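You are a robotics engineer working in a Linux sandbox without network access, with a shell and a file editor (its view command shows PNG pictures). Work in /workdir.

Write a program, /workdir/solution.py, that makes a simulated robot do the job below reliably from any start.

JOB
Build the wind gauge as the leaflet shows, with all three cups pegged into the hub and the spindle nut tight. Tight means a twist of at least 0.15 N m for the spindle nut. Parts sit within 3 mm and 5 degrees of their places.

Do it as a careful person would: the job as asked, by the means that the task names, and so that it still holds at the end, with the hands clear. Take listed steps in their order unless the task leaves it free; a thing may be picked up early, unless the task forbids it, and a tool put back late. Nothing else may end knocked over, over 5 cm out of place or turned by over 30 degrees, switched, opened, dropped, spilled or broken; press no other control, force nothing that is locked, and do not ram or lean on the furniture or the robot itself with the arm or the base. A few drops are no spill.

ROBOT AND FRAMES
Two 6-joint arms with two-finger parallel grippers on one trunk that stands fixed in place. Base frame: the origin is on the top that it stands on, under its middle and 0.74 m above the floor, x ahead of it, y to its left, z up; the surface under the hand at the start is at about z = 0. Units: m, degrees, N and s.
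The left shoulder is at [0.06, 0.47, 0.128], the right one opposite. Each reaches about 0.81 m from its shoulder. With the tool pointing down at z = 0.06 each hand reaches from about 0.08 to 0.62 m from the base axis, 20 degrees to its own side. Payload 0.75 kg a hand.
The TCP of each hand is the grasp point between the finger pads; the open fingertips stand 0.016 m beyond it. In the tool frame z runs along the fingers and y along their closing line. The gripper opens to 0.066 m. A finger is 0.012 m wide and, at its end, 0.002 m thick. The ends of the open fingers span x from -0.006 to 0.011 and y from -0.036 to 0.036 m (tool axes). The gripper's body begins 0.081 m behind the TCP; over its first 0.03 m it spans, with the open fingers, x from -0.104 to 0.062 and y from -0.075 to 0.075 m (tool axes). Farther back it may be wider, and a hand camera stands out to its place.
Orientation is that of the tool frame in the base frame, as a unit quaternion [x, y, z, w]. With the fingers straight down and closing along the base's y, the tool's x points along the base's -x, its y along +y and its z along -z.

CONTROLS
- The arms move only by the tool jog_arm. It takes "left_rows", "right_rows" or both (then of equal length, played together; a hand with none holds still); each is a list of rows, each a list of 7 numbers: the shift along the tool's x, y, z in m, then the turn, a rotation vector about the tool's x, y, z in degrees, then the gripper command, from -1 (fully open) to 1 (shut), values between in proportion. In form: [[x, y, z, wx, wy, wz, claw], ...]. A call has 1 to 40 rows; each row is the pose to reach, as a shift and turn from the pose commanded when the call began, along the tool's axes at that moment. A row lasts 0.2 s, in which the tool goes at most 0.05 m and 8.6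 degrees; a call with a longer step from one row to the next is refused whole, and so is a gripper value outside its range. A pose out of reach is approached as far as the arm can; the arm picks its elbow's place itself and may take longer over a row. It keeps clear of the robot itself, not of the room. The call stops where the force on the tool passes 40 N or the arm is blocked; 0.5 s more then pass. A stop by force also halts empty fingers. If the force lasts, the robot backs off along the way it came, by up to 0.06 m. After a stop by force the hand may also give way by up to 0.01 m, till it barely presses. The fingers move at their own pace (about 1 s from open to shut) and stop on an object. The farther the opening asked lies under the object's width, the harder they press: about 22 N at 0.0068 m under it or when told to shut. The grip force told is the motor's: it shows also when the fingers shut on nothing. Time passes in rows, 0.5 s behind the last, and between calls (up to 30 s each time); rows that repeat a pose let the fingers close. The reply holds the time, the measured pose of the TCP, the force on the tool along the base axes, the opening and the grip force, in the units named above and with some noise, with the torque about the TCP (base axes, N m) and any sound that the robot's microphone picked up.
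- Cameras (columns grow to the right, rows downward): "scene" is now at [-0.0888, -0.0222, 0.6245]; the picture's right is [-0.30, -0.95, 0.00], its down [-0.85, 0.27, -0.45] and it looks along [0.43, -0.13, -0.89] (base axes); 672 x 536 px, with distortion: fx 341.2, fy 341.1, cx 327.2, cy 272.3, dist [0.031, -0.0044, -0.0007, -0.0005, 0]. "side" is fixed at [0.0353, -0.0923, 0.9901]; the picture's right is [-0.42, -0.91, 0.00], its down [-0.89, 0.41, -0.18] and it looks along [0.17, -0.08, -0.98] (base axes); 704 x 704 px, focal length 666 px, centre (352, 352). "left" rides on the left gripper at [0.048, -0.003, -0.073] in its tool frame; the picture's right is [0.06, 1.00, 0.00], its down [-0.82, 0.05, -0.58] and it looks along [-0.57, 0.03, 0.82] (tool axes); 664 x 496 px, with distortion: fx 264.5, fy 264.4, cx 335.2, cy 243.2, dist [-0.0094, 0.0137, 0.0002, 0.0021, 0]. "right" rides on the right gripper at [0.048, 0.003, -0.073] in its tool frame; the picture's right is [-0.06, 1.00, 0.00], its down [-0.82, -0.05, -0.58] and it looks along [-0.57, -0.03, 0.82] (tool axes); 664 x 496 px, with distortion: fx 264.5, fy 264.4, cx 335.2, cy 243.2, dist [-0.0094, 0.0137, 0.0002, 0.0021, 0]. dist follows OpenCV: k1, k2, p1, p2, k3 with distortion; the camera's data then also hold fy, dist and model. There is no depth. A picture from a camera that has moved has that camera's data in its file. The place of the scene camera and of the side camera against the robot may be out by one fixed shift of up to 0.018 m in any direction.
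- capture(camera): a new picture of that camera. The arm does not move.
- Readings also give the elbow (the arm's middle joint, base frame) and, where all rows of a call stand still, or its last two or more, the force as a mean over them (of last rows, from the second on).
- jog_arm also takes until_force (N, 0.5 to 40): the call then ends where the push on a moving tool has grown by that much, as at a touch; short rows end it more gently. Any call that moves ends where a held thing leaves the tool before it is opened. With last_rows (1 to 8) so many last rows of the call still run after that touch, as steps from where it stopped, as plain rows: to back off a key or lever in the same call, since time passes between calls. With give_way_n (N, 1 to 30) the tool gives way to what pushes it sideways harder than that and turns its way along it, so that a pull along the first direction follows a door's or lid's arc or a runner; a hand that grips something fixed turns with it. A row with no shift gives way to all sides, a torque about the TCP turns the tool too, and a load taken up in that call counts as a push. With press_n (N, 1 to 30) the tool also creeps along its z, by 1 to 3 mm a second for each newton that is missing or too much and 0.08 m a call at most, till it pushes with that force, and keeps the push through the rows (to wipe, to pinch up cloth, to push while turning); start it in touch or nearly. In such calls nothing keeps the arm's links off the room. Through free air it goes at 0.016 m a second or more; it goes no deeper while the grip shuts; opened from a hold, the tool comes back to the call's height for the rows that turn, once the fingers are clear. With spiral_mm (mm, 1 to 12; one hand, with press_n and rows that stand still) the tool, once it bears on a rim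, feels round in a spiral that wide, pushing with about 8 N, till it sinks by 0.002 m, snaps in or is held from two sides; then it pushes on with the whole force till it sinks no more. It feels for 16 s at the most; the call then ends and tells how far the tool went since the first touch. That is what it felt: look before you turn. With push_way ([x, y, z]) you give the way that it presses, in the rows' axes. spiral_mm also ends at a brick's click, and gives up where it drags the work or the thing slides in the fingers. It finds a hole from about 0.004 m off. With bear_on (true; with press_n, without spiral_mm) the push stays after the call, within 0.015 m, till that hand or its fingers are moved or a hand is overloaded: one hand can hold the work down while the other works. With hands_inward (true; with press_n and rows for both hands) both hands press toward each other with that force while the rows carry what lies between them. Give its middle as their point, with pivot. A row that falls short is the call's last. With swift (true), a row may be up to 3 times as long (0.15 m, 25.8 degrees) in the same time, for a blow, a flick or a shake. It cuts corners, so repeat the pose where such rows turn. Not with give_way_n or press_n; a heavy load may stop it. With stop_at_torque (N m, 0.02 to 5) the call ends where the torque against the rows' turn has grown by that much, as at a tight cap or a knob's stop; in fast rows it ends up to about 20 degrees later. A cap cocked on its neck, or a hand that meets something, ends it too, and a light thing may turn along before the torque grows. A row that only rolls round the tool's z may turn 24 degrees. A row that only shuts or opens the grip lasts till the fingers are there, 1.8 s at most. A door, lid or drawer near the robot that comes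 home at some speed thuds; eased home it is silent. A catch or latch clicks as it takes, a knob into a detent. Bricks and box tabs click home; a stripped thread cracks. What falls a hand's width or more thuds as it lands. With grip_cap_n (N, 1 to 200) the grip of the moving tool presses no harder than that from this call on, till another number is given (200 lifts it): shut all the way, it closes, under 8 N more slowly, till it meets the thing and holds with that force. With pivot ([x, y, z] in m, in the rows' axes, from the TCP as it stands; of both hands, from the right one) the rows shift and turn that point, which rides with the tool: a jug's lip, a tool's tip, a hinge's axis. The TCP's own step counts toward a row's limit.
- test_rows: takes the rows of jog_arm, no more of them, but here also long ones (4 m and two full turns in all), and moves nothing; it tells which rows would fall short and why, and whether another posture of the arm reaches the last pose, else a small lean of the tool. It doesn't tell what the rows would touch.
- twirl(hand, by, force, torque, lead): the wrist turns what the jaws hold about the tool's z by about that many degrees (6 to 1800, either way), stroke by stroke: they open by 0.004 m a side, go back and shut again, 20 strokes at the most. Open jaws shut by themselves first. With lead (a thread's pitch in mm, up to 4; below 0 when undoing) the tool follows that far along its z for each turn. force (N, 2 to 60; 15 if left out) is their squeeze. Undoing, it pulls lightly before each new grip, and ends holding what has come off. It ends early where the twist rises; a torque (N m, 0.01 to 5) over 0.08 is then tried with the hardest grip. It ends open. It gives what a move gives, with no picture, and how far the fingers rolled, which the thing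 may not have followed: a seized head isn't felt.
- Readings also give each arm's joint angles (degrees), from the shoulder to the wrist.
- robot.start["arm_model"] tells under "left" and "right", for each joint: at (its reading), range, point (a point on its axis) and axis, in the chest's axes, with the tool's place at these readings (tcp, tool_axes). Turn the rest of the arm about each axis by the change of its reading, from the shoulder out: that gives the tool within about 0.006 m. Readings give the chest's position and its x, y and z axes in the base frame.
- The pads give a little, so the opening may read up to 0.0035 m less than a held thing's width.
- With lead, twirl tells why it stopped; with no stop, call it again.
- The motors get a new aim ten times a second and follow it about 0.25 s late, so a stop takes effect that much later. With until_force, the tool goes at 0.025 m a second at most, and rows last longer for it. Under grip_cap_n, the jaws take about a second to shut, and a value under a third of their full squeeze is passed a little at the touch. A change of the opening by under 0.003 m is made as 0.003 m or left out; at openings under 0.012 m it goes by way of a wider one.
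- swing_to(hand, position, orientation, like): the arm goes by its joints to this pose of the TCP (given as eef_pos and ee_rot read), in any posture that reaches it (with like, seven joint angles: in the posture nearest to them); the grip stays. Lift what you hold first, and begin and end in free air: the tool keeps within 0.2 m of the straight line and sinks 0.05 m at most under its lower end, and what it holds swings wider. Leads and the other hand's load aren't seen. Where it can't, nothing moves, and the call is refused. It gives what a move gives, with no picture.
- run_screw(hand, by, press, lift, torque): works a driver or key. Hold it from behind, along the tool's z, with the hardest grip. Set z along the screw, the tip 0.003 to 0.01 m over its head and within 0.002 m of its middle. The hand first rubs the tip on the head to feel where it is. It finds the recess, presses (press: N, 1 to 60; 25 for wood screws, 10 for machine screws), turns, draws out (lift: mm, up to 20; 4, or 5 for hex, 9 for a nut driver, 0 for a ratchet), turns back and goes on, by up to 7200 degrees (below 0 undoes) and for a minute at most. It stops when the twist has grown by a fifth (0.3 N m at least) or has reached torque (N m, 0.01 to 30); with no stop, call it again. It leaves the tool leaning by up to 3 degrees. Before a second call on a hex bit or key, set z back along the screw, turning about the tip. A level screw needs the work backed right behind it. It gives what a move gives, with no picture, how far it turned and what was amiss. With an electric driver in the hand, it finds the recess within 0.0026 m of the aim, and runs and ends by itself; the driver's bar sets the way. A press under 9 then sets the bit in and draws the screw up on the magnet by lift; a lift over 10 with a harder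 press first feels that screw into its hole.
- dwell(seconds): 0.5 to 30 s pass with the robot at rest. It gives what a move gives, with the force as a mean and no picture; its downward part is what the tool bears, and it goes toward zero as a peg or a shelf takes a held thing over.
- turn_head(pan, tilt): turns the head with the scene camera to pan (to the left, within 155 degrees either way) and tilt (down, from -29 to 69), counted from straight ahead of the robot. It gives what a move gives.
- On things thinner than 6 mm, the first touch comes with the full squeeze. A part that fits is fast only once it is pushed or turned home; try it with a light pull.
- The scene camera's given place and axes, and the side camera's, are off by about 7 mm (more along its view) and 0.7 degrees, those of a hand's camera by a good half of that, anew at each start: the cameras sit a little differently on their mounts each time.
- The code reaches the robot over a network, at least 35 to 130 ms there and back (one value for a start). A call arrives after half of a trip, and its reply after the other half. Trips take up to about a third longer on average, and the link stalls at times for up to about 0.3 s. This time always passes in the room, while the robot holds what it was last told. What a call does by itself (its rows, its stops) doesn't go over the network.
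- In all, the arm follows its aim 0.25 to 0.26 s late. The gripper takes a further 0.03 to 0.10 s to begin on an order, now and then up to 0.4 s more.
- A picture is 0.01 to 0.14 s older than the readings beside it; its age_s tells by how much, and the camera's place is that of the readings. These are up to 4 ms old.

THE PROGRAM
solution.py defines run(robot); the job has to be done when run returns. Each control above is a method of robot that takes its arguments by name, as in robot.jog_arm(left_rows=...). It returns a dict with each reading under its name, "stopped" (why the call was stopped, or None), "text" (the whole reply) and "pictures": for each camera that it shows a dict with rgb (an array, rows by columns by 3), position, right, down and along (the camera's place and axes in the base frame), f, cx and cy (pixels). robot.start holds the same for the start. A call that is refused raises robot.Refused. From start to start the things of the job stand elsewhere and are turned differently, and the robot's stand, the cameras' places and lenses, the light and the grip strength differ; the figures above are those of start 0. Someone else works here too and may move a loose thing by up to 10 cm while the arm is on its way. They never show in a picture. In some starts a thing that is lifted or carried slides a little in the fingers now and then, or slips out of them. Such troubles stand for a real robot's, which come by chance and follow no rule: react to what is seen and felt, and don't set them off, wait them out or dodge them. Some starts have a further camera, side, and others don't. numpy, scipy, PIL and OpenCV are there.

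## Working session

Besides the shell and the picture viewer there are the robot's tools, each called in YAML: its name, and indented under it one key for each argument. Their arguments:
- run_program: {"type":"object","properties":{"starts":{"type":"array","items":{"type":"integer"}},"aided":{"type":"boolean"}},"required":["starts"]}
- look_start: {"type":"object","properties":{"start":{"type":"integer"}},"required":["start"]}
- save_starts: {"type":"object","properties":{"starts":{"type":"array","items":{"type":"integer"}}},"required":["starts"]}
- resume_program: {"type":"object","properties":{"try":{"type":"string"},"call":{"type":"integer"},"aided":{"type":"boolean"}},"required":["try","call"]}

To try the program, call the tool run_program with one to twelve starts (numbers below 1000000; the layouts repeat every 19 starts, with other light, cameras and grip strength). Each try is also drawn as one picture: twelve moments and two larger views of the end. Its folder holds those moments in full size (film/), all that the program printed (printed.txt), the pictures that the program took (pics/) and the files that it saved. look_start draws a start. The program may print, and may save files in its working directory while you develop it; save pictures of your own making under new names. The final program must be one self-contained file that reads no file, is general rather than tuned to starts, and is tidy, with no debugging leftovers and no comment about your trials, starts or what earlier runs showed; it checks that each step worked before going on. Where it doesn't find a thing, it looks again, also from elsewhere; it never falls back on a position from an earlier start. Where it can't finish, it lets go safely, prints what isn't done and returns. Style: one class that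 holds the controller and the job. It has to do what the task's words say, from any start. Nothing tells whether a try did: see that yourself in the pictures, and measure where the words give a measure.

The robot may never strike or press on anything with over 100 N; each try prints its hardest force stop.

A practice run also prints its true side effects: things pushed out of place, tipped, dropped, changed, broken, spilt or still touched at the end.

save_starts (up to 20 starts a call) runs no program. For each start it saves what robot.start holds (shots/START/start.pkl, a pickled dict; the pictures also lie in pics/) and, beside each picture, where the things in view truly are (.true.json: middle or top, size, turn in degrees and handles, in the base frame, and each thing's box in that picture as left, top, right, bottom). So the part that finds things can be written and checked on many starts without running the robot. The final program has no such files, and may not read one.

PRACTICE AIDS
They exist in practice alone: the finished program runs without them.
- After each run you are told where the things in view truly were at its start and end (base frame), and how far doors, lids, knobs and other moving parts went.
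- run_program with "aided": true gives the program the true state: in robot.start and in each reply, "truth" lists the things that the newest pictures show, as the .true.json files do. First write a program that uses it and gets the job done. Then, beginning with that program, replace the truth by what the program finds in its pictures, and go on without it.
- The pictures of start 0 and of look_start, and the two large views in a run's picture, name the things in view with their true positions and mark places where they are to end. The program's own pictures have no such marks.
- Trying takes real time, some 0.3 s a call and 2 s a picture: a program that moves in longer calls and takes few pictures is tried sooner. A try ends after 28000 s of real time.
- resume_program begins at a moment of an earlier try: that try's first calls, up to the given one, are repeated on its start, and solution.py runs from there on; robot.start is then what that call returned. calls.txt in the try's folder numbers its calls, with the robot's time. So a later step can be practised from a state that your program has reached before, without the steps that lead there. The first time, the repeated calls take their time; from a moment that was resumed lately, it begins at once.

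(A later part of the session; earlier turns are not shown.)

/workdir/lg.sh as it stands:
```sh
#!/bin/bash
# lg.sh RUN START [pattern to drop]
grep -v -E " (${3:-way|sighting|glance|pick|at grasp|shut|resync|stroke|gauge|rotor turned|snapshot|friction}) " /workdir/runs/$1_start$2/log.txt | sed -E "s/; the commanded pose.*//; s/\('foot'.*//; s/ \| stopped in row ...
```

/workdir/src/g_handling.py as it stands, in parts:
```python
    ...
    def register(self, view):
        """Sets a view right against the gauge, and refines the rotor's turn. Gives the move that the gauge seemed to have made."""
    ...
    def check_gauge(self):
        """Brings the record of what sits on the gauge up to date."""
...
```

run_program:
  starts: [0,5,9,10,11,12,13,14,16,17,18]
  aided: true

```text
start 0: the program ran to its end; ended at 1145 s after 633 calls; force stops 0; side effects: none; picture: runs/027_start0/film.png
truly, at the start (base frame, m): ball bearing middle [0.23, -0.413, 0.007], turned 104.0 degrees; rotor hub middle [0.312, -0.266, 0.024], turned -89.0 degrees; wind cup middle [0.129, -0.029, 0.009], turned -35.0 degrees; wind cup middle [0.318, 0.162, 0.033], turned -91.0 degrees; wind cup middle [0.231, 0.132, 0.017], turned -99.0 degrees; rain cap middle [0.309, -0.184, 0.012], turned 102.0 degrees; spindle nut middle [0.162, -0.112, 0.007], turned -138.0 degrees; wind gauge foot middle [0.337, -0.05, 0.076], turned -90.0 degrees; wind gauge cup board middle [0.316, 0.168, 0.015], turned -91.0 degrees; wind gauge leaflet middle [0.603, -0.064, 0.133], turned -91.0 degrees; wind gauge hub board middle [0.317, -0.276, 0.012], turned -89.0 degrees
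truly, at the end (base frame, m): ball bearing middle [0.337, -0.051, 0.087], turned -104.0 degrees; rotor hub middle [0.337, -0.05, 0.11], turned -142.0 degrees; wind cup middle [0.281, -0.082, 0.118], turned -142.0 degrees; wind cup middle [0.338, 0.015, 0.119], turned 98.0 degrees; wind cup middle [0.393, -0.083, 0.119], turned -22.0 degrees; rain cap middle [0.337, -0.05, 0.131], turned 96.0 degrees; spindle nut middle [0.337, -0.05, 0.145], turned -118.0 degrees; wind gauge hub board middle [0.317, -0.276, 0.012], turned -89.0 degrees; wind gauge cup board middle [0.315, 0.168, 0.015], turned -91.0 degrees
Setback: no hand can get at the cup
The wind gauge is built and its nut is tight.

start 5: the program ran to its end; ended at 1606 s after 813 calls; force stops 0; side effects: none; picture: runs/027_start5/film.png
truly, at the start (base frame, m): ball bearing middle [0.29, -0.168, 0.007], turned -16.0 degrees; rotor hub middle [0.282, -0.28, 0.024], turned -90.0 degrees; wind cup middle [0.199, 0.295, 0.01], turned 177.0 degrees; wind cup middle [0.278, 0.184, 0.033], turned -96.0 degrees; wind cup middle [0.133, 0.148, 0.015], turned -53.0 degrees; rain cap middle [0.401, 0.02, 0.006], turned 5.0 degrees; spindle nut middle [0.066, -0.112, 0.007], turned 179.0 degrees; wind gauge foot middle [0.287, -0.05, 0.076], turned -90.0 degrees; wind gauge cup board middle [0.277, 0.19, 0.015], turned -96.0 degrees; wind gauge leaflet middle [0.56, -0.046, 0.133], turned -89.0 degrees; wind gauge hub board middle [0.287, -0.29, 0.012], turned -90.0 degrees
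truly, at the end (base frame, m): ball bearing middle [0.287, -0.05, 0.087], turned 42.0 degrees; rotor hub middle [0.287, -0.05, 0.11], turned -62.0 degrees; wind cup middle [0.308, -0.111, 0.119], turned -62.0 degrees; wind cup middle [0.329, -0.001, 0.119], turned 58.0 degrees; wind cup middle [0.223, -0.039, 0.119], turned 178.0 degrees; rain cap middle [0.287, -0.05, 0.131], turned 45.0 degrees; spindle nut middle [0.287, -0.05, 0.145], turned 48.0 degrees; wind gauge hub board middle [0.287, -0.29, 0.012], turned -90.0 degrees; wind gauge cup board middle [0.275, 0.191, 0.015], turned -95.0 degrees
truly, parts that move: record player platter turns from 0 (shut) to 360 (open) degrees: -0 at the start, -0 to -0 on the way, -0 at the end; record player speed dial turns from 0 (shut) to 120 (open) degrees: 0 at the start, 0 to 0 on the way, 0 at the end
Setback: the cup had to be put down for a better hold
The wind gauge is built and its nut is tight.

start 9: the program ran to its end; ended at 1424 s after 783 calls; force stops 0; side effects: none; picture: runs/027_start9/film.png
truly, at the start (base frame, m): ball bearing middle [0.361, -0.202, 0.007], turned 94.0 degrees; rotor hub middle [0.332, -0.33, 0.024], turned -90.0 degrees; wind cup middle [0.152, -0.182, 0.009], turned 16.0 degrees; wind cup middle [0.339, 0.134, 0.033], turned -90.0 degrees; wind cup middle [0.422, 0.031, 0.009], turned 170.0 degrees; rain cap middle [0.243, -0.266, 0.014], turned 29.0 degrees; spindle nut middle [0.464, -0.137, 0.007], turned 113.0 degrees; wind gauge foot middle [0.337, -0.1, 0.076], turned -90.0 degrees; wind gauge hub board middle [0.337, -0.34, 0.012], turned -90.0 degrees; wind gauge cup board middle [0.337, 0.14, 0.015], turned -90.0 degrees; wind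 gauge leaflet middle [0.607, -0.097, 0.133], turned -88.0 degrees
truly, at the end (base frame, m): ball bearing middle [0.337, -0.1, 0.087], turned 137.0 degrees; rotor hub middle [0.337, -0.099, 0.11], turned 102.0 degrees; wind cup middle [0.395, -0.128, 0.119], turned -18.0 degrees; wind cup middle [0.333, -0.035, 0.119], turned 102.0 degrees; wind cup middle [0.283, -0.135, 0.119], turned -138.0 degrees; rain cap middle [0.338, -0.1, 0.131], turned 60.0 degrees; spindle nut middle [0.337, -0.1, 0.145], turned 88.0 degrees; wind gauge hub board middle [0.337, -0.34, 0.012], turned -90.0 degrees; wind gauge cup board middle [0.338, 0.14, 0.015], turned -90.0 degrees; wind gauge foot middle [0.337, -0.1, 0.076], turned -90.0 degrees
Setback: the hub slipped out of the fingers
Setback: the nut slipped out of the fingers
Setback: the nut had to be put down for a better hold
Setback: the nut slipped out of the fingers
Setback: the nut slipped out of the fingers
The wind gauge is built and its nut is tight.

start 10: the program ran to its end; ended at 1040 s after 608 calls; force stops 0; side effects: none; picture: runs/027_start10/film.png
truly, at the start (base frame, m): ball bearing middle [0.415, -0.193, 0.007], turned 143.0 degrees; rotor hub middle [0.332, -0.28, 0.024], turned -90.0 degrees; wind cup middle [0.517, 0.208, 0.011], turned 69.0 degrees; wind cup middle [0.339, 0.184, 0.033], turned -90.0 degrees; wind cup middle [0.153, -0.02, 0.009], turned -70.0 degrees; rain cap middle [0.351, -0.42, 0.006], turned 81.0 degrees; spindle nut middle [0.232, -0.128, 0.007], turned -67.0 degrees; wind gauge cup board middle [0.337, 0.19, 0.015], turned -90.0 degrees; wind gauge hub board middle [0.337, -0.29, 0.012], turned -90.0 degrees; wind gauge foot middle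 [0.337, -0.05, 0.076], turned -90.0 degrees; wind gauge leaflet middle [0.609, -0.071, 0.133], turned -91.0 degrees
truly, at the end (base frame, m): ball bearing middle [0.337, -0.05, 0.087], turned -56.0 degrees; rotor hub middle [0.337, -0.05, 0.11], turned -168.0 degrees; wind cup middle [0.366, 0.008, 0.118], turned 72.0 degrees; wind cup middle [0.373, -0.104, 0.119], turned -48.0 degrees; wind cup middle [0.273, -0.054, 0.119], turned -168.0 degrees; rain cap middle [0.337, -0.05, 0.131], turned -129.0 degrees; spindle nut middle [0.337, -0.05, 0.145], turned 101.0 degrees; wind gauge hub board middle [0.337, -0.29, 0.012], turned -90.0 degrees; wind gauge cup board middle [0.337, 0.189, 0.015], turned -90.0 degrees
The wind gauge is built and its nut is tight.

start 11: the program ran to its end; ended at 1093 s after 591 calls; force stops 0; side effects: none; picture: runs/027_start11/film.png
truly, at the start (base frame, m): ball bearing middle [0.349, -0.375, 0.013], turned -37.0 degrees; rotor hub middle [0.275, -0.279, 0.024], turned -90.0 degrees; wind cup middle [0.235, 0.043, 0.009], turned -20.0 degrees; wind cup middle [0.289, 0.184, 0.033], turned -90.0 degrees; wind cup middle [0.152, 0.13, 0.015], turned 44.0 degrees; rain cap middle [0.158, -0.146, 0.006], turned 172.0 degrees; spindle nut middle [0.249, -0.444, 0.007], turned -80.0 degrees; wind gauge cup board middle [0.287, 0.19, 0.015], turned -90.0 degrees; wind gauge hub board middle [0.28, -0.289, 0.012], turned -90.0 degrees
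truly, at the end (base frame, m): ball bearing middle [0.286, -0.051, 0.087], turned 122.0 degrees; rotor hub middle [0.287, -0.05, 0.11], turned 52.0 degrees; wind cup middle [0.334, -0.006, 0.119], turned 52.0 degrees; wind cup middle [0.302, -0.113, 0.119], turned -68.0 degrees; wind cup middle [0.225, -0.032, 0.119], turned 172.0 degrees; rain cap middle [0.286, -0.051, 0.131], turned 126.0 degrees; spindle nut middle [0.287, -0.05, 0.145], turned -104.0 degrees; wind gauge hub board middle [0.28, -0.289, 0.012], turned -90.0 degrees; wind gauge cup board middle [0.286, 0.19, 0.015], turned -90.0 degrees
truly, parts that move: record player platter turns from 0 (shut) to 360 (open) degrees: -0 at the start, -0 to -0 on the way, -0 at the end
The wind gauge is built and its nut is tight.

start 12: the program ran to its end; ended at 1302 s after 710 calls; force stops 0; side effects: none; picture: runs/027_start12/film.png
truly, at the start (base frame, m): ball bearing middle [0.328, -0.434, 0.007], turned 178.0 degrees; rotor hub middle [0.332, -0.28, 0.024], turned -90.0 degrees; wind cup middle [0.136, 0.142, 0.009], turned -62.0 degrees; wind cup middle [0.316, 0.174, 0.033], turned -88.0 degrees; wind cup middle [0.433, 0.272, 0.012], turned 41.0 degrees; rain cap middle [0.196, -0.057, 0.006], turned 168.0 degrees; spindle nut middle [0.446, -0.122, 0.007], turned -103.0 degrees; wind gauge hub board middle [0.337, -0.29, 0.012], turned -90.0 degrees; wind gauge foot middle [0.337, -0.05, 0.076], turned -90.0 degrees; wind gauge cup board middle [0.314, 0.18, 0.015], turned -88.0 degrees; wind gauge leaflet middle [0.611, -0.029, 0.133], turned -89.0 degrees
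truly, at the end (base frame, m): ball bearing middle [0.337, -0.05, 0.087], turned -123.0 degrees; rotor hub middle [0.337, -0.05, 0.11], turned -176.0 degrees; wind cup middle [0.365, -0.109, 0.119], turned -56.0 degrees; wind cup middle [0.374, 0.002, 0.119], turned 64.0 degrees; wind cup middle [0.273, -0.045, 0.119], turned -176.0 degrees; rain cap middle [0.337, -0.051, 0.131], turned 33.0 degrees; spindle nut middle [0.337, -0.05, 0.145], turned -141.0 degrees; wind gauge hub board middle [0.337, -0.29, 0.012], turned -90.0 degrees; wind gauge cup board middle [0.314, 0.178, 0.015], turned -88.0 degrees
Setback: the left arm cannot reach that far
Setback: the nut is no longer where it was
The wind gauge is built and its nut is tight.

start 13: the program ran to its end; ended at 1127 s after 629 calls; force stops 0; side effects: none; picture: runs/027_start13/film.png
truly, at the start (base frame, m): ball bearing middle [0.32, -0.165, 0.007], turned -135.0 degrees; rotor hub middle [0.329, -0.283, 0.024], turned -92.0 degrees; wind cup middle [0.185, 0.07, 0.009], turned 38.0 degrees; wind cup middle [0.331, 0.171, 0.033], turned -94.0 degrees; wind cup middle [0.413, 0.091, 0.012], turned -137.0 degrees; rain cap middle [0.212, -0.038, 0.006], turned 91.0 degrees; spindle nut middle [0.478, -0.315, 0.015], turned -77.0 degrees; wind gauge foot middle [0.337, -0.05, 0.076], turned -90.0 degrees; wind gauge cup board middle [0.33, 0.177, 0.015], turned -94.0 degrees; wind gauge leaflet middle [0.608, -0.043, 0.133], turned -89.0 degrees; wind gauge hub board middle [0.334, -0.293, 0.012], turned -92.0 degrees
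truly, at the end (base frame, m): ball bearing middle [0.337, -0.05, 0.087], turned -143.0 degrees; rotor hub middle [0.337, -0.05, 0.11], turned -42.0 degrees; wind cup middle [0.274, -0.061, 0.119], turned -162.0 degrees; wind cup middle [0.379, -0.1, 0.119], turned -42.0 degrees; wind cup middle [0.36, 0.01, 0.118], turned 78.0 degrees; rain cap middle [0.337, -0.05, 0.131], turned -28.0 degrees; spindle nut middle [0.337, -0.05, 0.145], turned 113.0 degrees; wind gauge hub board middle [0.334, -0.293, 0.012], turned -92.0 degrees; wind gauge cup board middle [0.329, 0.176, 0.015], turned -93.0 degrees
The wind gauge is built and its nut is tight.

start 14: the program ran to its end; ended at 1262 s after 699 calls; force stops 0; side effects: none; picture: runs/027_start14/film.png
truly, at the start (base frame, m): ball bearing middle [0.346, -0.152, 0.007], turned 53.0 degrees; rotor hub middle [0.315, -0.29, 0.024], turned -82.0 degrees; wind cup middle [0.157, 0.152, 0.012], turned -118.0 degrees; wind cup middle [0.328, 0.169, 0.033], turned -91.0 degrees; wind cup middle [0.372, 0.072, 0.009], turned -178.0 degrees; rain cap middle [0.257, -0.217, 0.012], turned 109.0 degrees; spindle nut middle [0.302, -0.39, 0.011], turned -136.0 degrees; wind gauge foot middle [0.337, -0.05, 0.076], turned -90.0 degrees; wind gauge cup board middle [0.326, 0.175, 0.015], turned -90.0 degrees; wind gauge hub board middle [0.322, -0.299, 0.012], turned -82.0 degrees; wind gauge leaflet middle [0.607, -0.043, 0.133], turned -88.0 degrees
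truly, at the end (base frame, m): ball bearing middle [0.336, -0.05, 0.087], turned 120.0 degrees; rotor hub middle [0.337, -0.05, 0.11], turned 172.0 degrees; wind cup middle [0.353, -0.113, 0.119], turned -68.0 degrees; wind cup middle [0.384, -0.006, 0.119], turned 52.0 degrees; wind cup middle [0.275, -0.032, 0.119], turned 172.0 degrees; rain cap middle [0.337, -0.05, 0.131], turned 81.0 degrees; spindle nut middle [0.337, -0.05, 0.145], turned -3.0 degrees; wind gauge hub board middle [0.322, -0.299, 0.012], turned -82.0 degrees; wind gauge cup board middle [0.326, 0.175, 0.015], turned -90.0 degrees
Setback: the left arm cannot reach that far
The wind gauge is built and its nut is tight.

start 16: the program ran to its end; ended at 2165 s after 1105 calls; force stops 0; side effects: none; picture: runs/027_start16/film.png
truly, at the start (base frame, m): ball bearing middle [0.183, -0.366, 0.013], turned -122.0 degrees; rotor hub middle [0.332, -0.28, 0.024], turned -90.0 degrees; wind cup middle [0.195, 0.028, 0.009], turned -114.0 degrees; wind cup middle [0.311, 0.167, 0.033], turned -93.0 degrees; wind cup middle [0.387, 0.18, 0.019], turned 119.0 degrees; rain cap middle [0.111, -0.271, 0.006], turned 179.0 degrees; spindle nut middle [0.139, -0.111, 0.007], turned -158.0 degrees; wind gauge foot middle [0.337, -0.05, 0.076], turned -90.0 degrees; wind gauge cup board middle [0.309, 0.173, 0.015], turned -92.0 degrees; wind gauge hub board middle [0.337, -0.29, 0.012], turned -90.0 degrees; wind gauge leaflet middle [0.606, -0.074, 0.133], turned -91.0 degrees
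truly, at the end (base frame, m): ball bearing middle [0.183, -0.366, 0.013], turned -122.0 degrees; rotor hub middle [0.332, -0.28, 0.024], turned -90.0 degrees; wind cup middle [0.195, 0.028, 0.009], turned -114.0 degrees; wind cup middle [0.311, 0.167, 0.033], turned -93.0 degrees; wind cup middle [0.387, 0.18, 0.019], turned 119.0 degrees; rain cap middle [0.111, -0.271, 0.006], turned 179.0 degrees; spindle nut middle [0.139, -0.111, 0.007], turned -158.0 degrees; wind gauge hub board middle [0.337, -0.29, 0.012], turned -90.0 degrees; wind gauge cup board middle [0.309, 0.173, 0.015], turned -92.0 degrees
Setback: the bearing is no longer where it was
Setback: the bearing is not to be seen
Setback: the bearing is no longer where it was
Setback: the bearing is no longer where it was
Setback: the bearing is no longer where it was
Setback: the bearing is no longer where it was
Setback: the bearing is no longer where it was
Setback: the bearing is no longer where it was
Not done: fitting the bearing, fitting the hub, fitting the cup, fitting the cup, fitting the cup, fitting the cap, fitting the nut, tightening the nut

start 17: the program ran to its end; ended at 1081 s after 616 calls; force stops 0; side effects: none; picture: runs/027_start17/film.png
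truly, at the start (base frame, m): ball bearing middle [0.445, -0.099, 0.007], turned 68.0 degrees; rotor hub middle [0.314, -0.293, 0.024], turned -87.0 degrees; wind cup middle [0.312, 0.05, 0.009], turned -22.0 degrees; wind cup middle [0.339, 0.184, 0.033], turned -90.0 degrees; wind cup middle [0.151, 0.04, 0.009], turned -161.0 degrees; rain cap middle [0.182, -0.08, 0.006], turned 96.0 degrees; spindle nut middle [0.216, -0.314, 0.015], turned -128.0 degrees; wind gauge foot middle [0.337, -0.05, 0.076], turned -90.0 degrees; wind gauge cup board middle [0.337, 0.19, 0.015], turned -90.0 degrees; wind gauge hub board middle [0.32, -0.302, 0.012], turned -87.0 degrees; wind gauge leaflet middle [0.61, -0.038, 0.133], turned -90.0 degrees
truly, at the end (base frame, m): ball bearing middle [0.337, -0.051, 0.087], turned 59.0 degrees; rotor hub middle [0.337, -0.051, 0.11], turned 174.0 degrees; wind cup middle [0.382, -0.004, 0.118], turned 54.0 degrees; wind cup middle [0.354, -0.113, 0.119], turned -66.0 degrees; wind cup middle [0.274, -0.035, 0.119], turned 174.0 degrees; rain cap middle [0.337, -0.051, 0.131], turned -80.0 degrees; spindle nut middle [0.337, -0.051, 0.145], turned -44.0 degrees; wind gauge hub board middle [0.32, -0.302, 0.012], turned -87.0 degrees; wind gauge cup board middle [0.338, 0.19, 0.015], turned -90.0 degrees
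The wind gauge is built and its nut is tight.

start 18: the program ran to its end; ended at 1080 s after 614 calls; force stops 0; side effects: none; picture: runs/027_start18/film.png
truly, at the start (base frame, m): ball bearing middle [0.417, -0.351, 0.015], turned -115.0 degrees; rotor hub middle [0.326, -0.292, 0.024], turned -84.0 degrees; wind cup middle [0.18, 0.206, 0.012], turned 161.0 degrees; wind cup middle [0.328, 0.168, 0.033], turned -89.0 degrees; wind cup middle [0.424, 0.162, 0.017], turned -163.0 degrees; rain cap middle [0.427, -0.232, 0.014], turned 146.0 degrees; spindle nut middle [0.481, -0.356, 0.015], turned 122.0 degrees; wind gauge foot middle [0.337, -0.05, 0.076], turned -90.0 degrees; wind gauge hub board middle [0.332, -0.301, 0.012], turned -84.0 degrees; wind gauge cup board middle [0.325, 0.174, 0.015], turned -89.0 degrees; wind gauge leaflet middle [0.611, -0.056, 0.133], turned -92.0 degrees
truly, at the end (base frame, m): ball bearing middle [0.337, -0.05, 0.087], turned -130.0 degrees; rotor hub middle [0.337, -0.05, 0.11], turned 42.0 degrees; wind cup middle [0.28, -0.02, 0.119], turned 162.0 degrees; wind cup middle [0.341, -0.114, 0.119], turned -78.0 degrees; wind cup middle [0.392, -0.015, 0.118], turned 42.0 degrees; rain cap middle [0.337, -0.05, 0.131], turned -152.0 degrees; spindle nut middle [0.337, -0.05, 0.145], turned -92.0 degrees; wind gauge hub board middle [0.332, -0.301, 0.012], turned -84.0 degrees; wind gauge cup board middle [0.325, 0.174, 0.015], turned -89.0 degrees
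The wind gauge is built and its nut is tight.
```

```bash
cd /workdir
W=170 ./lg.sh 027 16 "way|sighting|at grasp|shut|resync|stroke|gauge|rotor turned|friction|leaflet" | head -60
```

```text
43 cal 12 [0.5 0.5 0.6 1.  1.2] [334.2 -51.4] [ 0.3 -0.   0.  -0.2  1.4 -1.5  0.3 -2.5 -1.  -0.  -0.1 -0.6] [ 1.2  0.4  0.  -3.9  0.7  3.8 -0.3  2.5 -0.6  0.5 -0.4 -0.8]
43 cal 12 [0.3 0.4 0.4 0.7 0.6] [333.8 -51.5] [ 0.2  0.1  0.  -0.2  1.4 -1.5  0.2 -2.7 -0.8  0.   0.  -0.3] [ 1.2  0.4  0.1 -3.9  0.6  3.6 -0.2  2.7 -0.7  0.2 -0.2 -0.2]
46 again [ 0.1 -0.   0. ]
51 glance cup [185.   5.  12.] 0.70
54 inspect cup at [191.8  26.9   7.9] tilt 89 err [-3.2 -1.1 -1.1] t90 share 0.91 [0.91 0.91 0.56 0.50 0.72 0.69 0.45 0.41 0.39 0.44] 0.70
57 glance cup [325.  147.5  12. ] 0.65
62 inspect cup at [307.  165.9  31.7] tilt 1 err [-4.  -1.1 -1.3] t1 share 0.90 [0.90 0.88 0.45 0.44 0.43 0.41 0.35 0.39 0.22 0.34] 0.60
65 glance cup [387.5 212.5  12. ] 0.66
70 inspect cup at [383.5 178.7  17.6] tilt 74 err [-3.5 -1.3 -1.4] t74 share 0.93 [0.93 0.93 0.93 0.51 0.40 0.52 0.60 0.59 0.45 0.45] 0.59
74 glance hub [ 330.  -287.5   12. ] 0.66
77 inspect hub at [ 328.5 -280.7   20.5] tilt 0 err [-3.5 -0.7 -3.5] t0 share 0.93 [0.93 0.77 0.34 0.25 0.26 0.29 0.23 0.24 0.20 0.26 0.20 0.25 0.19 0.31] 0.65
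80 glance cap [ 100.  -272.5   12. ] 0.71
83 inspect cap at [ 108.4 -272.6    6.7] tilt 0 err [-2.6 -1.6  0.7] t0 share 0.92 [0.92 0.88 0.92 0.92 0.08 0.09] 0.68
86 glance nut [ 130.  -112.5   12. ] 0.72
89 inspect nut at [ 135.1 -112.8    7.1] tilt 0 err [-3.9 -1.8  0.1] t0 share 0.97 [0.84 0.70 0.97 0.65 0.82 0.81 0.78 0.70 0.35 0.37] 0.73
94 glance bearing [ 175.  -377.5   12. ] 0.59
94 SETBACK no hand can get a view there
97 glance bearing [157.5 152.5  12. ] 0.26
101 inspect bearing at [160.4 146.1  14.5] tilt 90 err [-22.6 512.1   1.5] t29 share 0.20 [0.17 0.20 0.20 0.18 0.13 0.09 0.11] 0.17
105 glance bearing [160. 210.  12.] 0.38
110 inspect bearing at [166.8 202.1  14.2] tilt 91 err [-16.2 568.1   1.2] t29 share 0.44 [0.44 0.42 0.11 0.19 0.07 0.10 0.09] 0.27
114 glance bearing [ 187.5 -327.5   12. ] 0.39
118 inspect bearing at [ 190.6 -322.1   13.2] tilt 90 err [ 7.6 43.9  0.2] t29 share 0.43 [0.43 0.39 0.10 0.08 0.13 0.08 0.08] 0.22
124 glance bearing [ 170.  -367.5   12. ] 0.58
124 SETBACK no hand can get a view there
127 glance bearing [155.  157.5  12. ] 0.27
132 inspect bearing at [162.2 137.9  30.2] tilt 92 err [-20.8 503.9  17.2] t29 share 0.35 [0.35 0.31 0.10 0.13 0.12 0.11 0.10] 0.18
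136 glance bearing [157.5 215.   12. ] 0.41
141 inspect bearing at [165.7 202.2  14. ] tilt 87 err [-17.3 568.2   1. ] t29 share 0.59 [0.56 0.59 0.14 0.11 0.08 0.08 0.12] 0.27
145 glance bearing [ 182.5 -320.    12. ] 0.36
149 inspect bearing at [ 187.  -320.6   14.1] tilt 87 err [ 4.  45.4  1.1] t29 share 0.28 [0.24 0.28 0.11 0.10 0.08 0.09 0.10] 0.20
155 glance bearing [ 187.5 -270.    12. ] 0.43
159 inspect bearing at [ 189.5 -270.5   14.7] tilt 83 err [ 6.5 95.5  1.7] t29 share 0.33 [0.20 0.32 0.33 0.21 0.11 0.12 0.11] 0.25
162 glance bearing [455. -55.  12.] 0.06
167 glance bearing [   0. -760.   12.] 0.14
171 inspect bearing at [ -11.  -756.6   13.6] tilt 91 err [-194.  -390.6    0.6] t29 share 0.17 [0.17 0.17 0.08 0.08 0.08 0.06 0.05] 0.19
174 glance bearing [ 130. -760.   12.] 0.21
180 inspect bearing at [ 106.9 -755.9   13.4] tilt 90 err [ -76.1 -389.9    0.4] t29 share 0.31 [0.31 0.29 0.10 0.11 0.14 0.14 0.14] 0.27
188 glance bearing [327.5 -75.   12. ] 0.01
191 glance bearing [ 185. -120.   12.] 0.05
194 glance bearing [ 285. -100.   12.] 0.07
194 SETBACK no hand can get a view there
201 glance bearing [345. 250.  12.] 0.16
204 inspect bearing at [364.8 214.7  34. ] tilt 89 err [181.8 580.7  21. ] t29 share 0.20 [0.19 0.20 0.00 0.00 0.13 0.15 0.00] 0.16
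207 glance bearing [422.5  97.5  12. ] 0.32
211 inspect bearing at [396.  138.5  16.1] tilt 23 err [213.  504.5   3.1] t29 share 0.24 [0.18 0.16 0.15 0.21 0.24 0.21 0.22] 0.26
215 glance bearing [500. 210.  12.] 0.01
218 glance bearing [345. 395.  12.] 0.01
225 glance bearing [-80. 260.  12.] 0.24
228 inspect bearing at [-95.2 261.2  13.5] tilt 91 err [-278.2  627.2    0.5] t29 share 0.19 [0.19 0.15 0.10 0.09 0.07 0.07 0.07] 0.14
231 glance bearing [-77.5 215.   12. ] 0.12
235 glance bearing [232.5 240.   12. ] 0.06
238 glance bearing [245. 335.  12.] 0.00
245 glance bearing [442.5 -72.5  12. ] 0.02
250 glance bearing [ 192.5 -260.    12. ] 0.39
255 inspect bearing at [ 193.7 -260.4   13.4] tilt 96 err [ 10.7 105.6   0.4] t29 share 0.45 [0.41 0.45 0.12 0.09 0.08 0.10 0.11] 0.22
259 glance bearing [397.5 -65.   12. ] 0.01
263 glance bearing [ 195. -215.   12.] 0.19
266 inspect bearing at [ 190.3 -254.6   15. ] tilt 90 err [  7.3 111.4   2. ] t29 share 0.12 [0.09 0.13 0.12 0.11 0.07 0.11 0.08] 0.09
272 glance bearing [ -80. -320.   12.] 0.28
```

```bash
cd /workdir; for s in 0 5 9 10 11 12 13 14 17 18; do echo "== $s"; grep -E " (SETBACK|blocked|felt|absent|again|REFUSED|FORCE|Traceback) " runs/027_start$s/log.txt | cut -c1-120; done
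```

```text
== 0
46 again [0. 0. 0.]
192 blocked 60.83 57.50
193 felt [ 0.4 -0.9 -2.4  3.2 -0.7  1.3]
293 SETBACK no hand can get at the cup
473 blocked 20.45 17.50
474 felt [ 0.   0.8 -3.6  1.4 -1.  -0.3]
511 blocked 3.63 0.00
512 felt [ 0.2 -0.6 -1.6  0.2 -0.2 -0.4]
== 5
39 again [0.  0.1 0. ]
120 SETBACK no hand can get a view there
172 SETBACK no hand can get a view there
172 SETBACK no hand can get a view there
210 SETBACK there is no clear way for the left arm
216 SETBACK there is no clear way for the left arm
216 SETBACK there is no clear way for the left arm
226 SETBACK no hand can get a view there
226 SETBACK no hand can get a view there
233 SETBACK no hand can get a view there
236 SETBACK no hand can get a view there
260 SETBACK no hand can get a view there
431 blocked 16.36 11.30
432 felt [ 1.  -3.6  4.   2.7 -1.3  0.5]
433 blocked 3.95 0.97
434 felt [-0.6  1.3 -1.   2.6 -0.8 -0.6]
492 blocked 14.83 11.30
493 felt [ 1.2  2.2 12.7 -2.8 -0.8  0.4]
494 blocked 13.53 9.72
495 felt [-0.1 -2.1 13.8  0.2 -0.1  0.2]
512 blocked 14.73 11.30
513 felt [ 2.  -0.7 -3.2 -2.4 -0.7 -1.6]
550 SETBACK the cup had to be put down for a better hold
698 blocked 3.88 0.00
699 felt [-0.  -0.5 -1.3  0.3 -0.2  0. ]
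== 9
40 again [-0. -0.  0.]
127 blocked 44.90 42.00
128 felt [ 0.2 -0.5 -0.5  1.4 -1.5 -0.7]
147 SETBACK the hub slipped out of the fingers
195 blocked 41.47 36.50
196 felt [-0.3 -1.  -1.7  1.4 -0.2  0.4]
296 blocked 14.37 11.30
297 felt [ 1.6  0.6 -3.5 -2.6 -2.5 -0.6]
477 SETBACK the nut slipped out of the fingers
496 SETBACK no hand can get a view there
496 SETBACK no hand can get a view there
496 SETBACK no hand can get a view there
499 SETBACK no hand can get a view there
499 SETBACK no hand can get a view there
499 SETBACK no hand can get a view there
499 SETBACK no hand can get a view there
504 SETBACK there is no clear way for the right arm
507 SETBACK no hand can get a view there
550 SETBACK the nut had to be put down for a better hold
574 SETBACK the nut slipped out of the fingers
591 SETBACK no hand can get a view there
591 SETBACK no hand can get a view there
591 SETBACK no hand can get a view there
611 SETBACK the nut slipped out of the fingers
626 SETBACK no hand can get a view there
626 SETBACK no hand can get a view there
626 SETBACK no hand can get a view there
667 blocked 3.85 0.00
668 felt [ 0.2 -1.2 -2.2  0.3 -0.2 -0. ]
== 10
46 again [0. 0. 0.]
133 blocked 54.92 51.00
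134 felt [ 0.4 -0.  -2.2  1.5 -0.9 -0.9]
257 blocked 14.18 11.30
258 felt [ 0.2 -0.2 -0.8  1.1 -1.2 -0.1]
396 blocked 14.03 8.30
397 felt [-0.8 -0.6 -1.3 -0.9 -0.5 -0.6]
== 11
46 again [ 0.1 -0.   0. ]
156 blocked 55.66 51.00
157 felt [-0.8  0.6  1.6  1.8 -0.6  0. ]
436 blocked 9.72 5.50
437 felt [-0.1 -0.6 -1.1  0.8 -0.2 -0.1]
== 12
46 again [-0.  -0.1  0. ]
127 blocked 63.71 60.00
128 felt [-0.3 -1.  -1.4  2.8 -1.5 -0.9]
359 blocked 13.39 8.30
360 felt [ 0.2 -3.3 -2.2  1.5 -1.4  1.4]
391 SETBACK the left arm cannot reach that far
467 blocked 14.86 11.30
468 felt [-1.4  1.1 -0.5 -1.6 -0.5  1.4]
545 SETBACK the nut is no longer where it was
== 13
46 again [-0.1  0.   0. ]
133 blocked 55.10 51.00
134 felt [ 0.2 -2.5 -1.   2.9 -0.8 -0.7]
377 blocked 14.69 11.30
378 felt [-0.7  0.9 -1.   1.1 -0.5  0.1]
480 blocked 23.85 20.50
481 felt [ 0.1 -0.7 -0.3  3.4 -1.2  1.7]
== 14
46 again [0. 0. 0.]
128 blocked 54.69 51.00
129 felt [-0.2  0.5 45.7  1.3 -0.9  0.1]
130 blocked 45.47 42.66
131 felt [-0.3  0.2 15.1 -0.2 -1.2 -0.3]
180 blocked 52.23 48.50
181 felt [ 0.6 -0.6 -2.6  2.5 -0.5  1.5]
387 SETBACK the left arm cannot reach that far
== 17
46 again [-0.   0.1  0. ]
145 blocked 6.73 3.00
146 felt [-0.8  0.1 -1.3  2.6 -2.  -2.4]
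184 blocked 54.42 51.50
185 felt [-0.7 -1.3 -1.8  2.6 -1.6  0.4]
396 blocked 20.24 17.30
397 felt [ 0.3 -1.  -4.6 -2.4 -0.8  0.3]
== 18
46 again [0. 0. 0.]
186 blocked 40.87 36.50
187 felt [-0.1 -0.6  3.8  1.4 -1.  -0.2]
333 blocked 21.50 17.30
334 felt [ 0.6 -0.5 -1.6 -1.5 -1.7 -0.2]
407 blocked 17.41 14.30
408 felt [ 0.5 -1.6 -2.8 -3.6 -1.9  0.1]
```

```bash
cd /workdir; W=150 ./lg.sh 027 16 "way|sighting|at grasp|shut|resync|stroke|gauge|rotor turned|friction|leaflet|glance" | grep -v -E "inspect bearing.*share 0\.[0-4]" | sed -n '10,60p'; echo; W=150 ./lg.sh 027 5 "sighting|at grasp|shut|resync|stroke|gauge|rotor turned|friction|leaflet" | grep -v -E "^[0-9]+ way . [0-9]" | sed -n '3,75p'
```

```text
94 SETBACK no hand can get a view there
124 SETBACK no hand can get a view there
141 inspect bearing at [165.7 202.2  14. ] tilt 87 err [-17.3 568.2   1. ] t29 share 0.59 [0.56 0.59 0.14 0.11 0.08 0.08 0.12] 0.27
194 SETBACK no hand can get a view there
291 SETBACK no hand can get a view there
347 TEXT jog_arm right hand out of reach, approached as far as the arm can: row 3 (row 3: the arm would meet the robot's body; short by 0.005 m and 0.
385 SETBACK no hand can get a view there
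385 SETBACK no hand can get a view there
385 snapshot [bearing hub cup cup cup cap nut] clock 750.10 cpu 107.20
393 SETBACK no hand can get a view there
409 inspect bearing at [165.2 202.4  13.8] tilt 94 err [-17.8 568.4   0.8] t29 share 0.62 [0.61 0.62 0.08 0.13 0.09 0.06 0.06] 0.27
409 plan bearing left 16.29 19.32 [-45.8  12.7 109.1 -22.6  84.6 143.7] [ 0.9 -0.  -0.5]
411 pick bearing at [156.7 209.   13.9] tilt 94 err [-26.3 575.    0.9] t29 share 0.07 [-8.6  6.7  0.1 -0.   0.  -0.1]
411 SETBACK the bearing is no longer where it was
418 confirm bearing at [333.9 -51.4  86. ] tilt 0 err [150.9 314.6  73. ] t29 share 0.13 [0.00 0.00] [-0.1  0.1 -0.9 -0.2  0.1  0. ]
425 SETBACK no hand can get a view there
442 inspect bearing at [162.9 205.6  15. ] tilt 93 err [-20.1 571.6   2. ] t29 share 0.58 [0.58 0.55 0.11 0.12 0.13 0.10 0.09] 0.38
456 SETBACK no hand can get a view there
492 inspect bearing at [ 189.3 -270.2   14. ] tilt 85 err [ 6.3 95.8  1. ] t29 share 0.60 [0.60 0.58 0.18 0.20 0.11 0.10 0.07] 0.34
529 inspect bearing at [396.9 133.9  12. ] tilt 89 err [213.9 499.9  -1. ] t29 share 0.53 [0.53 0.54 0.15 0.14 0.11 0.09 0.16] 0.42
542 SETBACK no hand can get a view there
577 inspect bearing at [ 193.6 -259.5   14.7] tilt 95 err [ 10.6 106.5   1.7] t29 share 0.51 [0.51 0.48 0.11 0.12 0.13 0.08 0.09] 0.23
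629 SETBACK no hand can get a view there
641 SETBACK no hand can get a view there
683 SETBACK the bearing is not to be seen
690 confirm bearing at [333.8 -51.4  86.5] tilt 0 err [150.8 314.6  73.5] t29 share 0.12 [0.00 -0.00] [ 0.   0.2 -0.4 -0.1  0.1  0. ]
696 SETBACK no hand can get a view there
714 inspect bearing at [165.3 202.3  14.1] tilt 94 err [-17.7 568.3   1.1] t29 share 0.62 [0.62 0.57 0.07 0.12 0.10 0.08 0.11] 0.26
714 plan bearing left 17.04 21.02 [-45.5  12.7 109.3 -23.   84.5 143.9] [ 0.9 -0.  -0.5]
716 pick bearing at [158.2 208.1  14.1] tilt 94 err [-24.8 574.1   1.1] t29 share 0.06 [-7.1  5.8  0.   0.   0.  -0.1]
716 SETBACK the bearing is no longer where it was
723 confirm bearing at [333.8 -51.4  86.7] tilt 0 err [150.8 314.6  73.7] t29 share 0.09 [0.01 -0.00] [-0.1  0.1 -0.2 -0.2 -0.2 -0. ]
730 SETBACK no hand can get a view there
760 SETBACK no hand can get a view there
867 SETBACK no hand can get a view there
926 inspect bearing at [ 190.3 -269.1   12.8] tilt 92 err [ 7.3 96.9 -0.2] t29 share 0.67 [0.57 0.67 0.17 0.14 0.10 0.12 0.11] 0.38
926 plan bearing right 14.19 17.17 [108.2 -11.7 147.2 -43.7  67.3 -46. ] [ 0.8  0.  -0.6]
932 pick bearing at [ 192.2 -261.6   12.8] tilt 92 err [  9.2 104.4  -0.2] t29 share 0.20 [ 1.9  7.5 -0.  -0.  -0.  -0.5]
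932 SETBACK the bearing is no longer where it was
939 confirm bearing at [334.  -51.5  86.9] tilt 0 err [151.  314.5  73.9] t29 share 0.15 [0.00 -0.00] [-0.   0.   0.   0.1 -0.1  0. ]
946 SETBACK no hand can get a view there
954 inspect bearing at [166.  195.1  14.3] tilt 93 err [-17.  561.1   1.3] t29 share 0.67 [0.67 0.63 0.15 0.13 0.12 0.12 0.12] 0.43
954 plan bearing left 18.17 22.71 [-46.8  13.  108.1 -22.6  84.3 142.8] [ 0.9 -0.  -0.5]
956 pick bearing at [157.9 207.5  14.4] tilt 93 err [-25.1 573.5   1.4] t29 share 0.07 [-8.2 12.4  0.   0.   0.  -0. ]
956 SETBACK the bearing is no longer where it was
963 confirm bearing at [333.6 -51.4  86.2] tilt 0 err [150.6 314.6  73.2] t29 share 0.11 [0.00 0.00] [-0.2  0.2 -0.7 -0.3 -0.2 -0. ]
969 SETBACK no hand can get a view there
1002 SETBACK no hand can get a view there
1026 inspect bearing at [ 190.2 -274.5   13.9] tilt 90 err [ 7.2 91.5  0.9] t29 share 0.86 [0.83 0.86 0.20 0.12 0.13 0.12 0.12] 0.43
1026 plan bearing right 19.43 22.40 [  35.4    4.9  118.    16.7   83.  -151.1] [ 0.9 -0.  -0.5]
1029 pick bearing at [ 185.  -260.7   14. ] tilt 90 err [  2.  105.3   1. ] t29 share 0.08 [-5.2 13.8  0.   0.   0.   0. ]

39 again [0.  0.1 0. ]
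44 glance cup [287.5 160.   12. ] 0.68
47 inspect cup at [276.7 184.6  32.2] tilt 1 err [-1.3  0.6 -0.8] t1 share 0.91 [0.91 0.88 0.44 0.43 0.34 0.42 0.38 0.25 0.31 0.30] 0.66
50 glance cup [175.  297.5  12. ] 0.66
54 inspect cup at [196.5 296.9  11.6] tilt 102 err [-2.5  1.9  1.6] t107 share 0.61 [0.61 0.61 0.41 0.34 0.38 0.34 0.31 0.21 0.30 0.30] 0.48
57 glance cup [155.  127.5  12. ] 0.59
62 inspect cup at [134.8 148.6  14.6] tilt 93 err [ 1.8  0.6 -0.4] t90 share 0.53 [0.51 0.53 0.47 0.30 0.23 0.38 0.34 0.27 0.34 0.34] 0.49
65 glance cup [115. 180.  12.] 0.28
69 inspect cup at [142.3 162.2  21.5] tilt 91 err [ 9.3 14.2  6.5] t90 share 0.18 [0.13 0.15 0.18 0.15 0.13 0.12 0.13 0.15 0.14 0.13] 0.19
73 glance cup [ 657.5 -342.5   12. ] 0.27
78 inspect cup at [ 678.2 -346.    42.3] tilt 7 err [ 400.2 -530.     9.3] t1 share 0.27 [0.25 0.11 0.16 0.27 0.14 0.12 0.11 0.07 0.16 0.17] 0.18
82 glance cup [ 290.  -162.5   12. ] 0.13
85 inspect cup at [ 303.4 -188.2   44.4] tilt 2 err [  25.4 -372.2   11.4] t1 share 0.08 [0.06 0.08 0.05 0.05 0.05 0.05 0.03 0.04 0.05 0.04] 0.10
88 glance hub [ 285.  -277.5   12. ] 0.70
94 inspect hub at [ 281.8 -279.9   21.7] tilt 0 err [-0.2  0.1 -2.3] t0 share 0.95 [0.96 0.75 0.37 0.39 0.33 0.32 0.36 0.23 0.40 0.28 0.31 0.19 0.24 0
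99 glance cap [392.5  20.   12. ] 0.69
103 inspect cap at [402.5  20.2   5.6] tilt 0 err [ 1.5  0.2 -0.4] t0 share 0.90 [0.88 0.73 0.87 0.57 0.09 0.10] 0.64
108 glance nut [  70.  -112.5   12. ] 0.69
113 inspect nut at [  67.5 -109.8    6.7] tilt 0 err [ 1.5  2.2 -0.3] t0 share 0.60 [0.47 0.48 0.54 0.50 0.40 0.59 0.46 0.47 0.30 0.35] 0.60
116 glance nut [ 517.5 -677.5   12. ] 0.00
120 glance nut [337.5 -52.5  12. ] 0.05
120 SETBACK no hand can get a view there
123 glance bearing [ 290. -165.   12.] 0.55
128 inspect bearing at [ 291.1 -167.3    5.6] tilt 0 err [ 1.1  0.7 -1.4] t0 share 0.86 [0.86 0.32 0.30 0.39 0.36 0.20 0.22] 0.60
134 glance cup [160.  122.5  12. ] 0.64
138 inspect cup at [132.4 146.3  13.5] tilt 90 err [-0.6 -1.7 -1.5] t90 share 0.88 [0.88 0.88 0.42 0.42 0.56 0.39 0.58 0.39 0.33 0.40] 0.61
142 glance nut [  75.  -117.5   12. ] 0.69
147 inspect nut at [  66.9 -110.     7.5] tilt 0 err [0.9 2.  0.5] t0 share 0.57 [0.49 0.53 0.51 0.55 0.53 0.55 0.52 0.58 0.30 0.33] 0.60
151 glance nut [657.5 227.5  12. ] 0.16
154 inspect nut at [680.  262.7  29.6] tilt 90 err [614.  374.7  22.6] t0 share 0.13 [0.13 0.08 0.07 0.06 0.08 0.03 0.09 0.08 0.07 0.09] 0.10
157 glance nut [657.5 292.5  12. ] 0.00
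157 way 3 -4.20 [22.  25.  69.2]
161 glance nut [657.5 367.5  12. ] 0.03
167 glance nut [ 530.  -647.5   12. ] 0.00
172 glance nut [340. -40.  12.] 0.03
172 SETBACK no hand can get a view there
172 SETBACK no hand can get a view there
183 glance nut [657.5 245.   12. ] 0.21
186 inspect nut at [663.2 257.4  14.9] tilt 45 err [597.2 369.4   7.9] t0 share 0.10 [0.10 0.11 0.09 0.13 0.11 0.12 0.11 0.13 0.13 0.11] 0.12
190 glance nut [657.5 325.   12. ] 0.02
193 glance nut [657.5 380.   12. ] 0.20
196 inspect nut at [666.8 378.   11.7] tilt 91 err [600.8 490.    4.7] t0 share 0.20 [0.20 0.15 0.15 0.10 0.14 0.16 0.13 0.13 0.17 0.07] 0.16
201 glance nut [380.  222.5  12. ] 0.09
207 glance nut [205.  242.5  12. ] 0.21
210 inspect nut at [201.5 238.6  15.9] tilt 155 err [135.5 350.6   8.9] t0 share 0.22 [0.18 0.13 0.15 0.16 0.22 0.20 0.20 0.12 0.20 0.18] 0.18
210 way 3 -14.33 [22.  15.7 70. ]
210 SETBACK there is no clear way for the left arm
216 glance nut [382.5 242.5  12. ] 0.08
216 way 5 -45.81 [22. 25. 70.]
216 SETBACK there is no clear way for the left arm
216 way 5 -20.71 [22. 25. 70.]
216 SETBACK there is no clear way for the left arm
226 SETBACK no hand can get a view there
226 SETBACK no hand can get a view there
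233 glance nut [ 657.5 -305.    12. ] 0.01
233 SETBACK no hand can get a view there
236 glance nut [ 657.5 -357.5   12. ] 0.00
236 SETBACK no hand can get a view there
244 glance nut [657.5 455.   12. ] 0.26
247 inspect nut at [663.7 449.6  12. ] tilt 91 err [597.7 561.6   5. ] t0 share 0.14 [0.14 0.11 0.10 0.13 0.08 0.13 0.07 0.08 0.07 0.11] 0.18
250 glance nut [657.5 422.5  12. ] 0.23
253 inspect nut at [665.  418.6  11. ] tilt 92 err [599.  530.6   4. ] t0 share 0.15 [0.15 0.13 0.14 0.12 0.08 0.07 0.06 0.10 0.14 0.11] 0.20
256 glance nut [220. 240.  12.] 0.23
256 way 3 -0.61 [19.7 25.  44.6]
260 inspect nut at [208.  234.4  16.6] tilt 153 err [142.  346.4   9.6] t0 share 0.17 [0.12 0.11 0.11 0.06 0.09 0.08 0.12 0.17 0.11 0.14] 0.13
260 SETBACK no hand can get a view there
260 snapshot [bearing hub cup cup cup cap nut] clock 557.50 cpu 101.77
266 glance nut [  70.  -112.5   12. ] 0.72
269 inspect nut at [  67.6 -109.9    6.3] tilt 0 err [ 1.6  2.1 -0.7] t0 share 0.96 [0.96 0.84 0.69 0.64 0.78 0.68 0.76 0.56 0.45 0.38] 0.73
269 plan bearing right 0.94 3.38 [ 56.7   2.9 114.5  -7.8  55.2  43.9] [ 0.2  0.  -1. ]
271 pick bearing at [ 290.4 -166.9    5.5] tilt 0 err [ 0.4  1.1 -1.5] t0 share 0.88 [-0.7  0.3 -0.1 -0.   0.  -0.1]
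274 pick bearing at [ 290.6 -167.1    5.4] tilt 0 err [ 0.6  0.9 -1.6] t0 share 0.91 [ 0.2 -0.1 -0.  -0.   0.  -0.2]
280 load bearing at [ 291.3 -168.3   35.8] tilt 0 err [ 0.3  0.7 -2.2] t0 share 0.84 [-0.4  0.4 -0.2  0.1 -0.1 -0. ]
```

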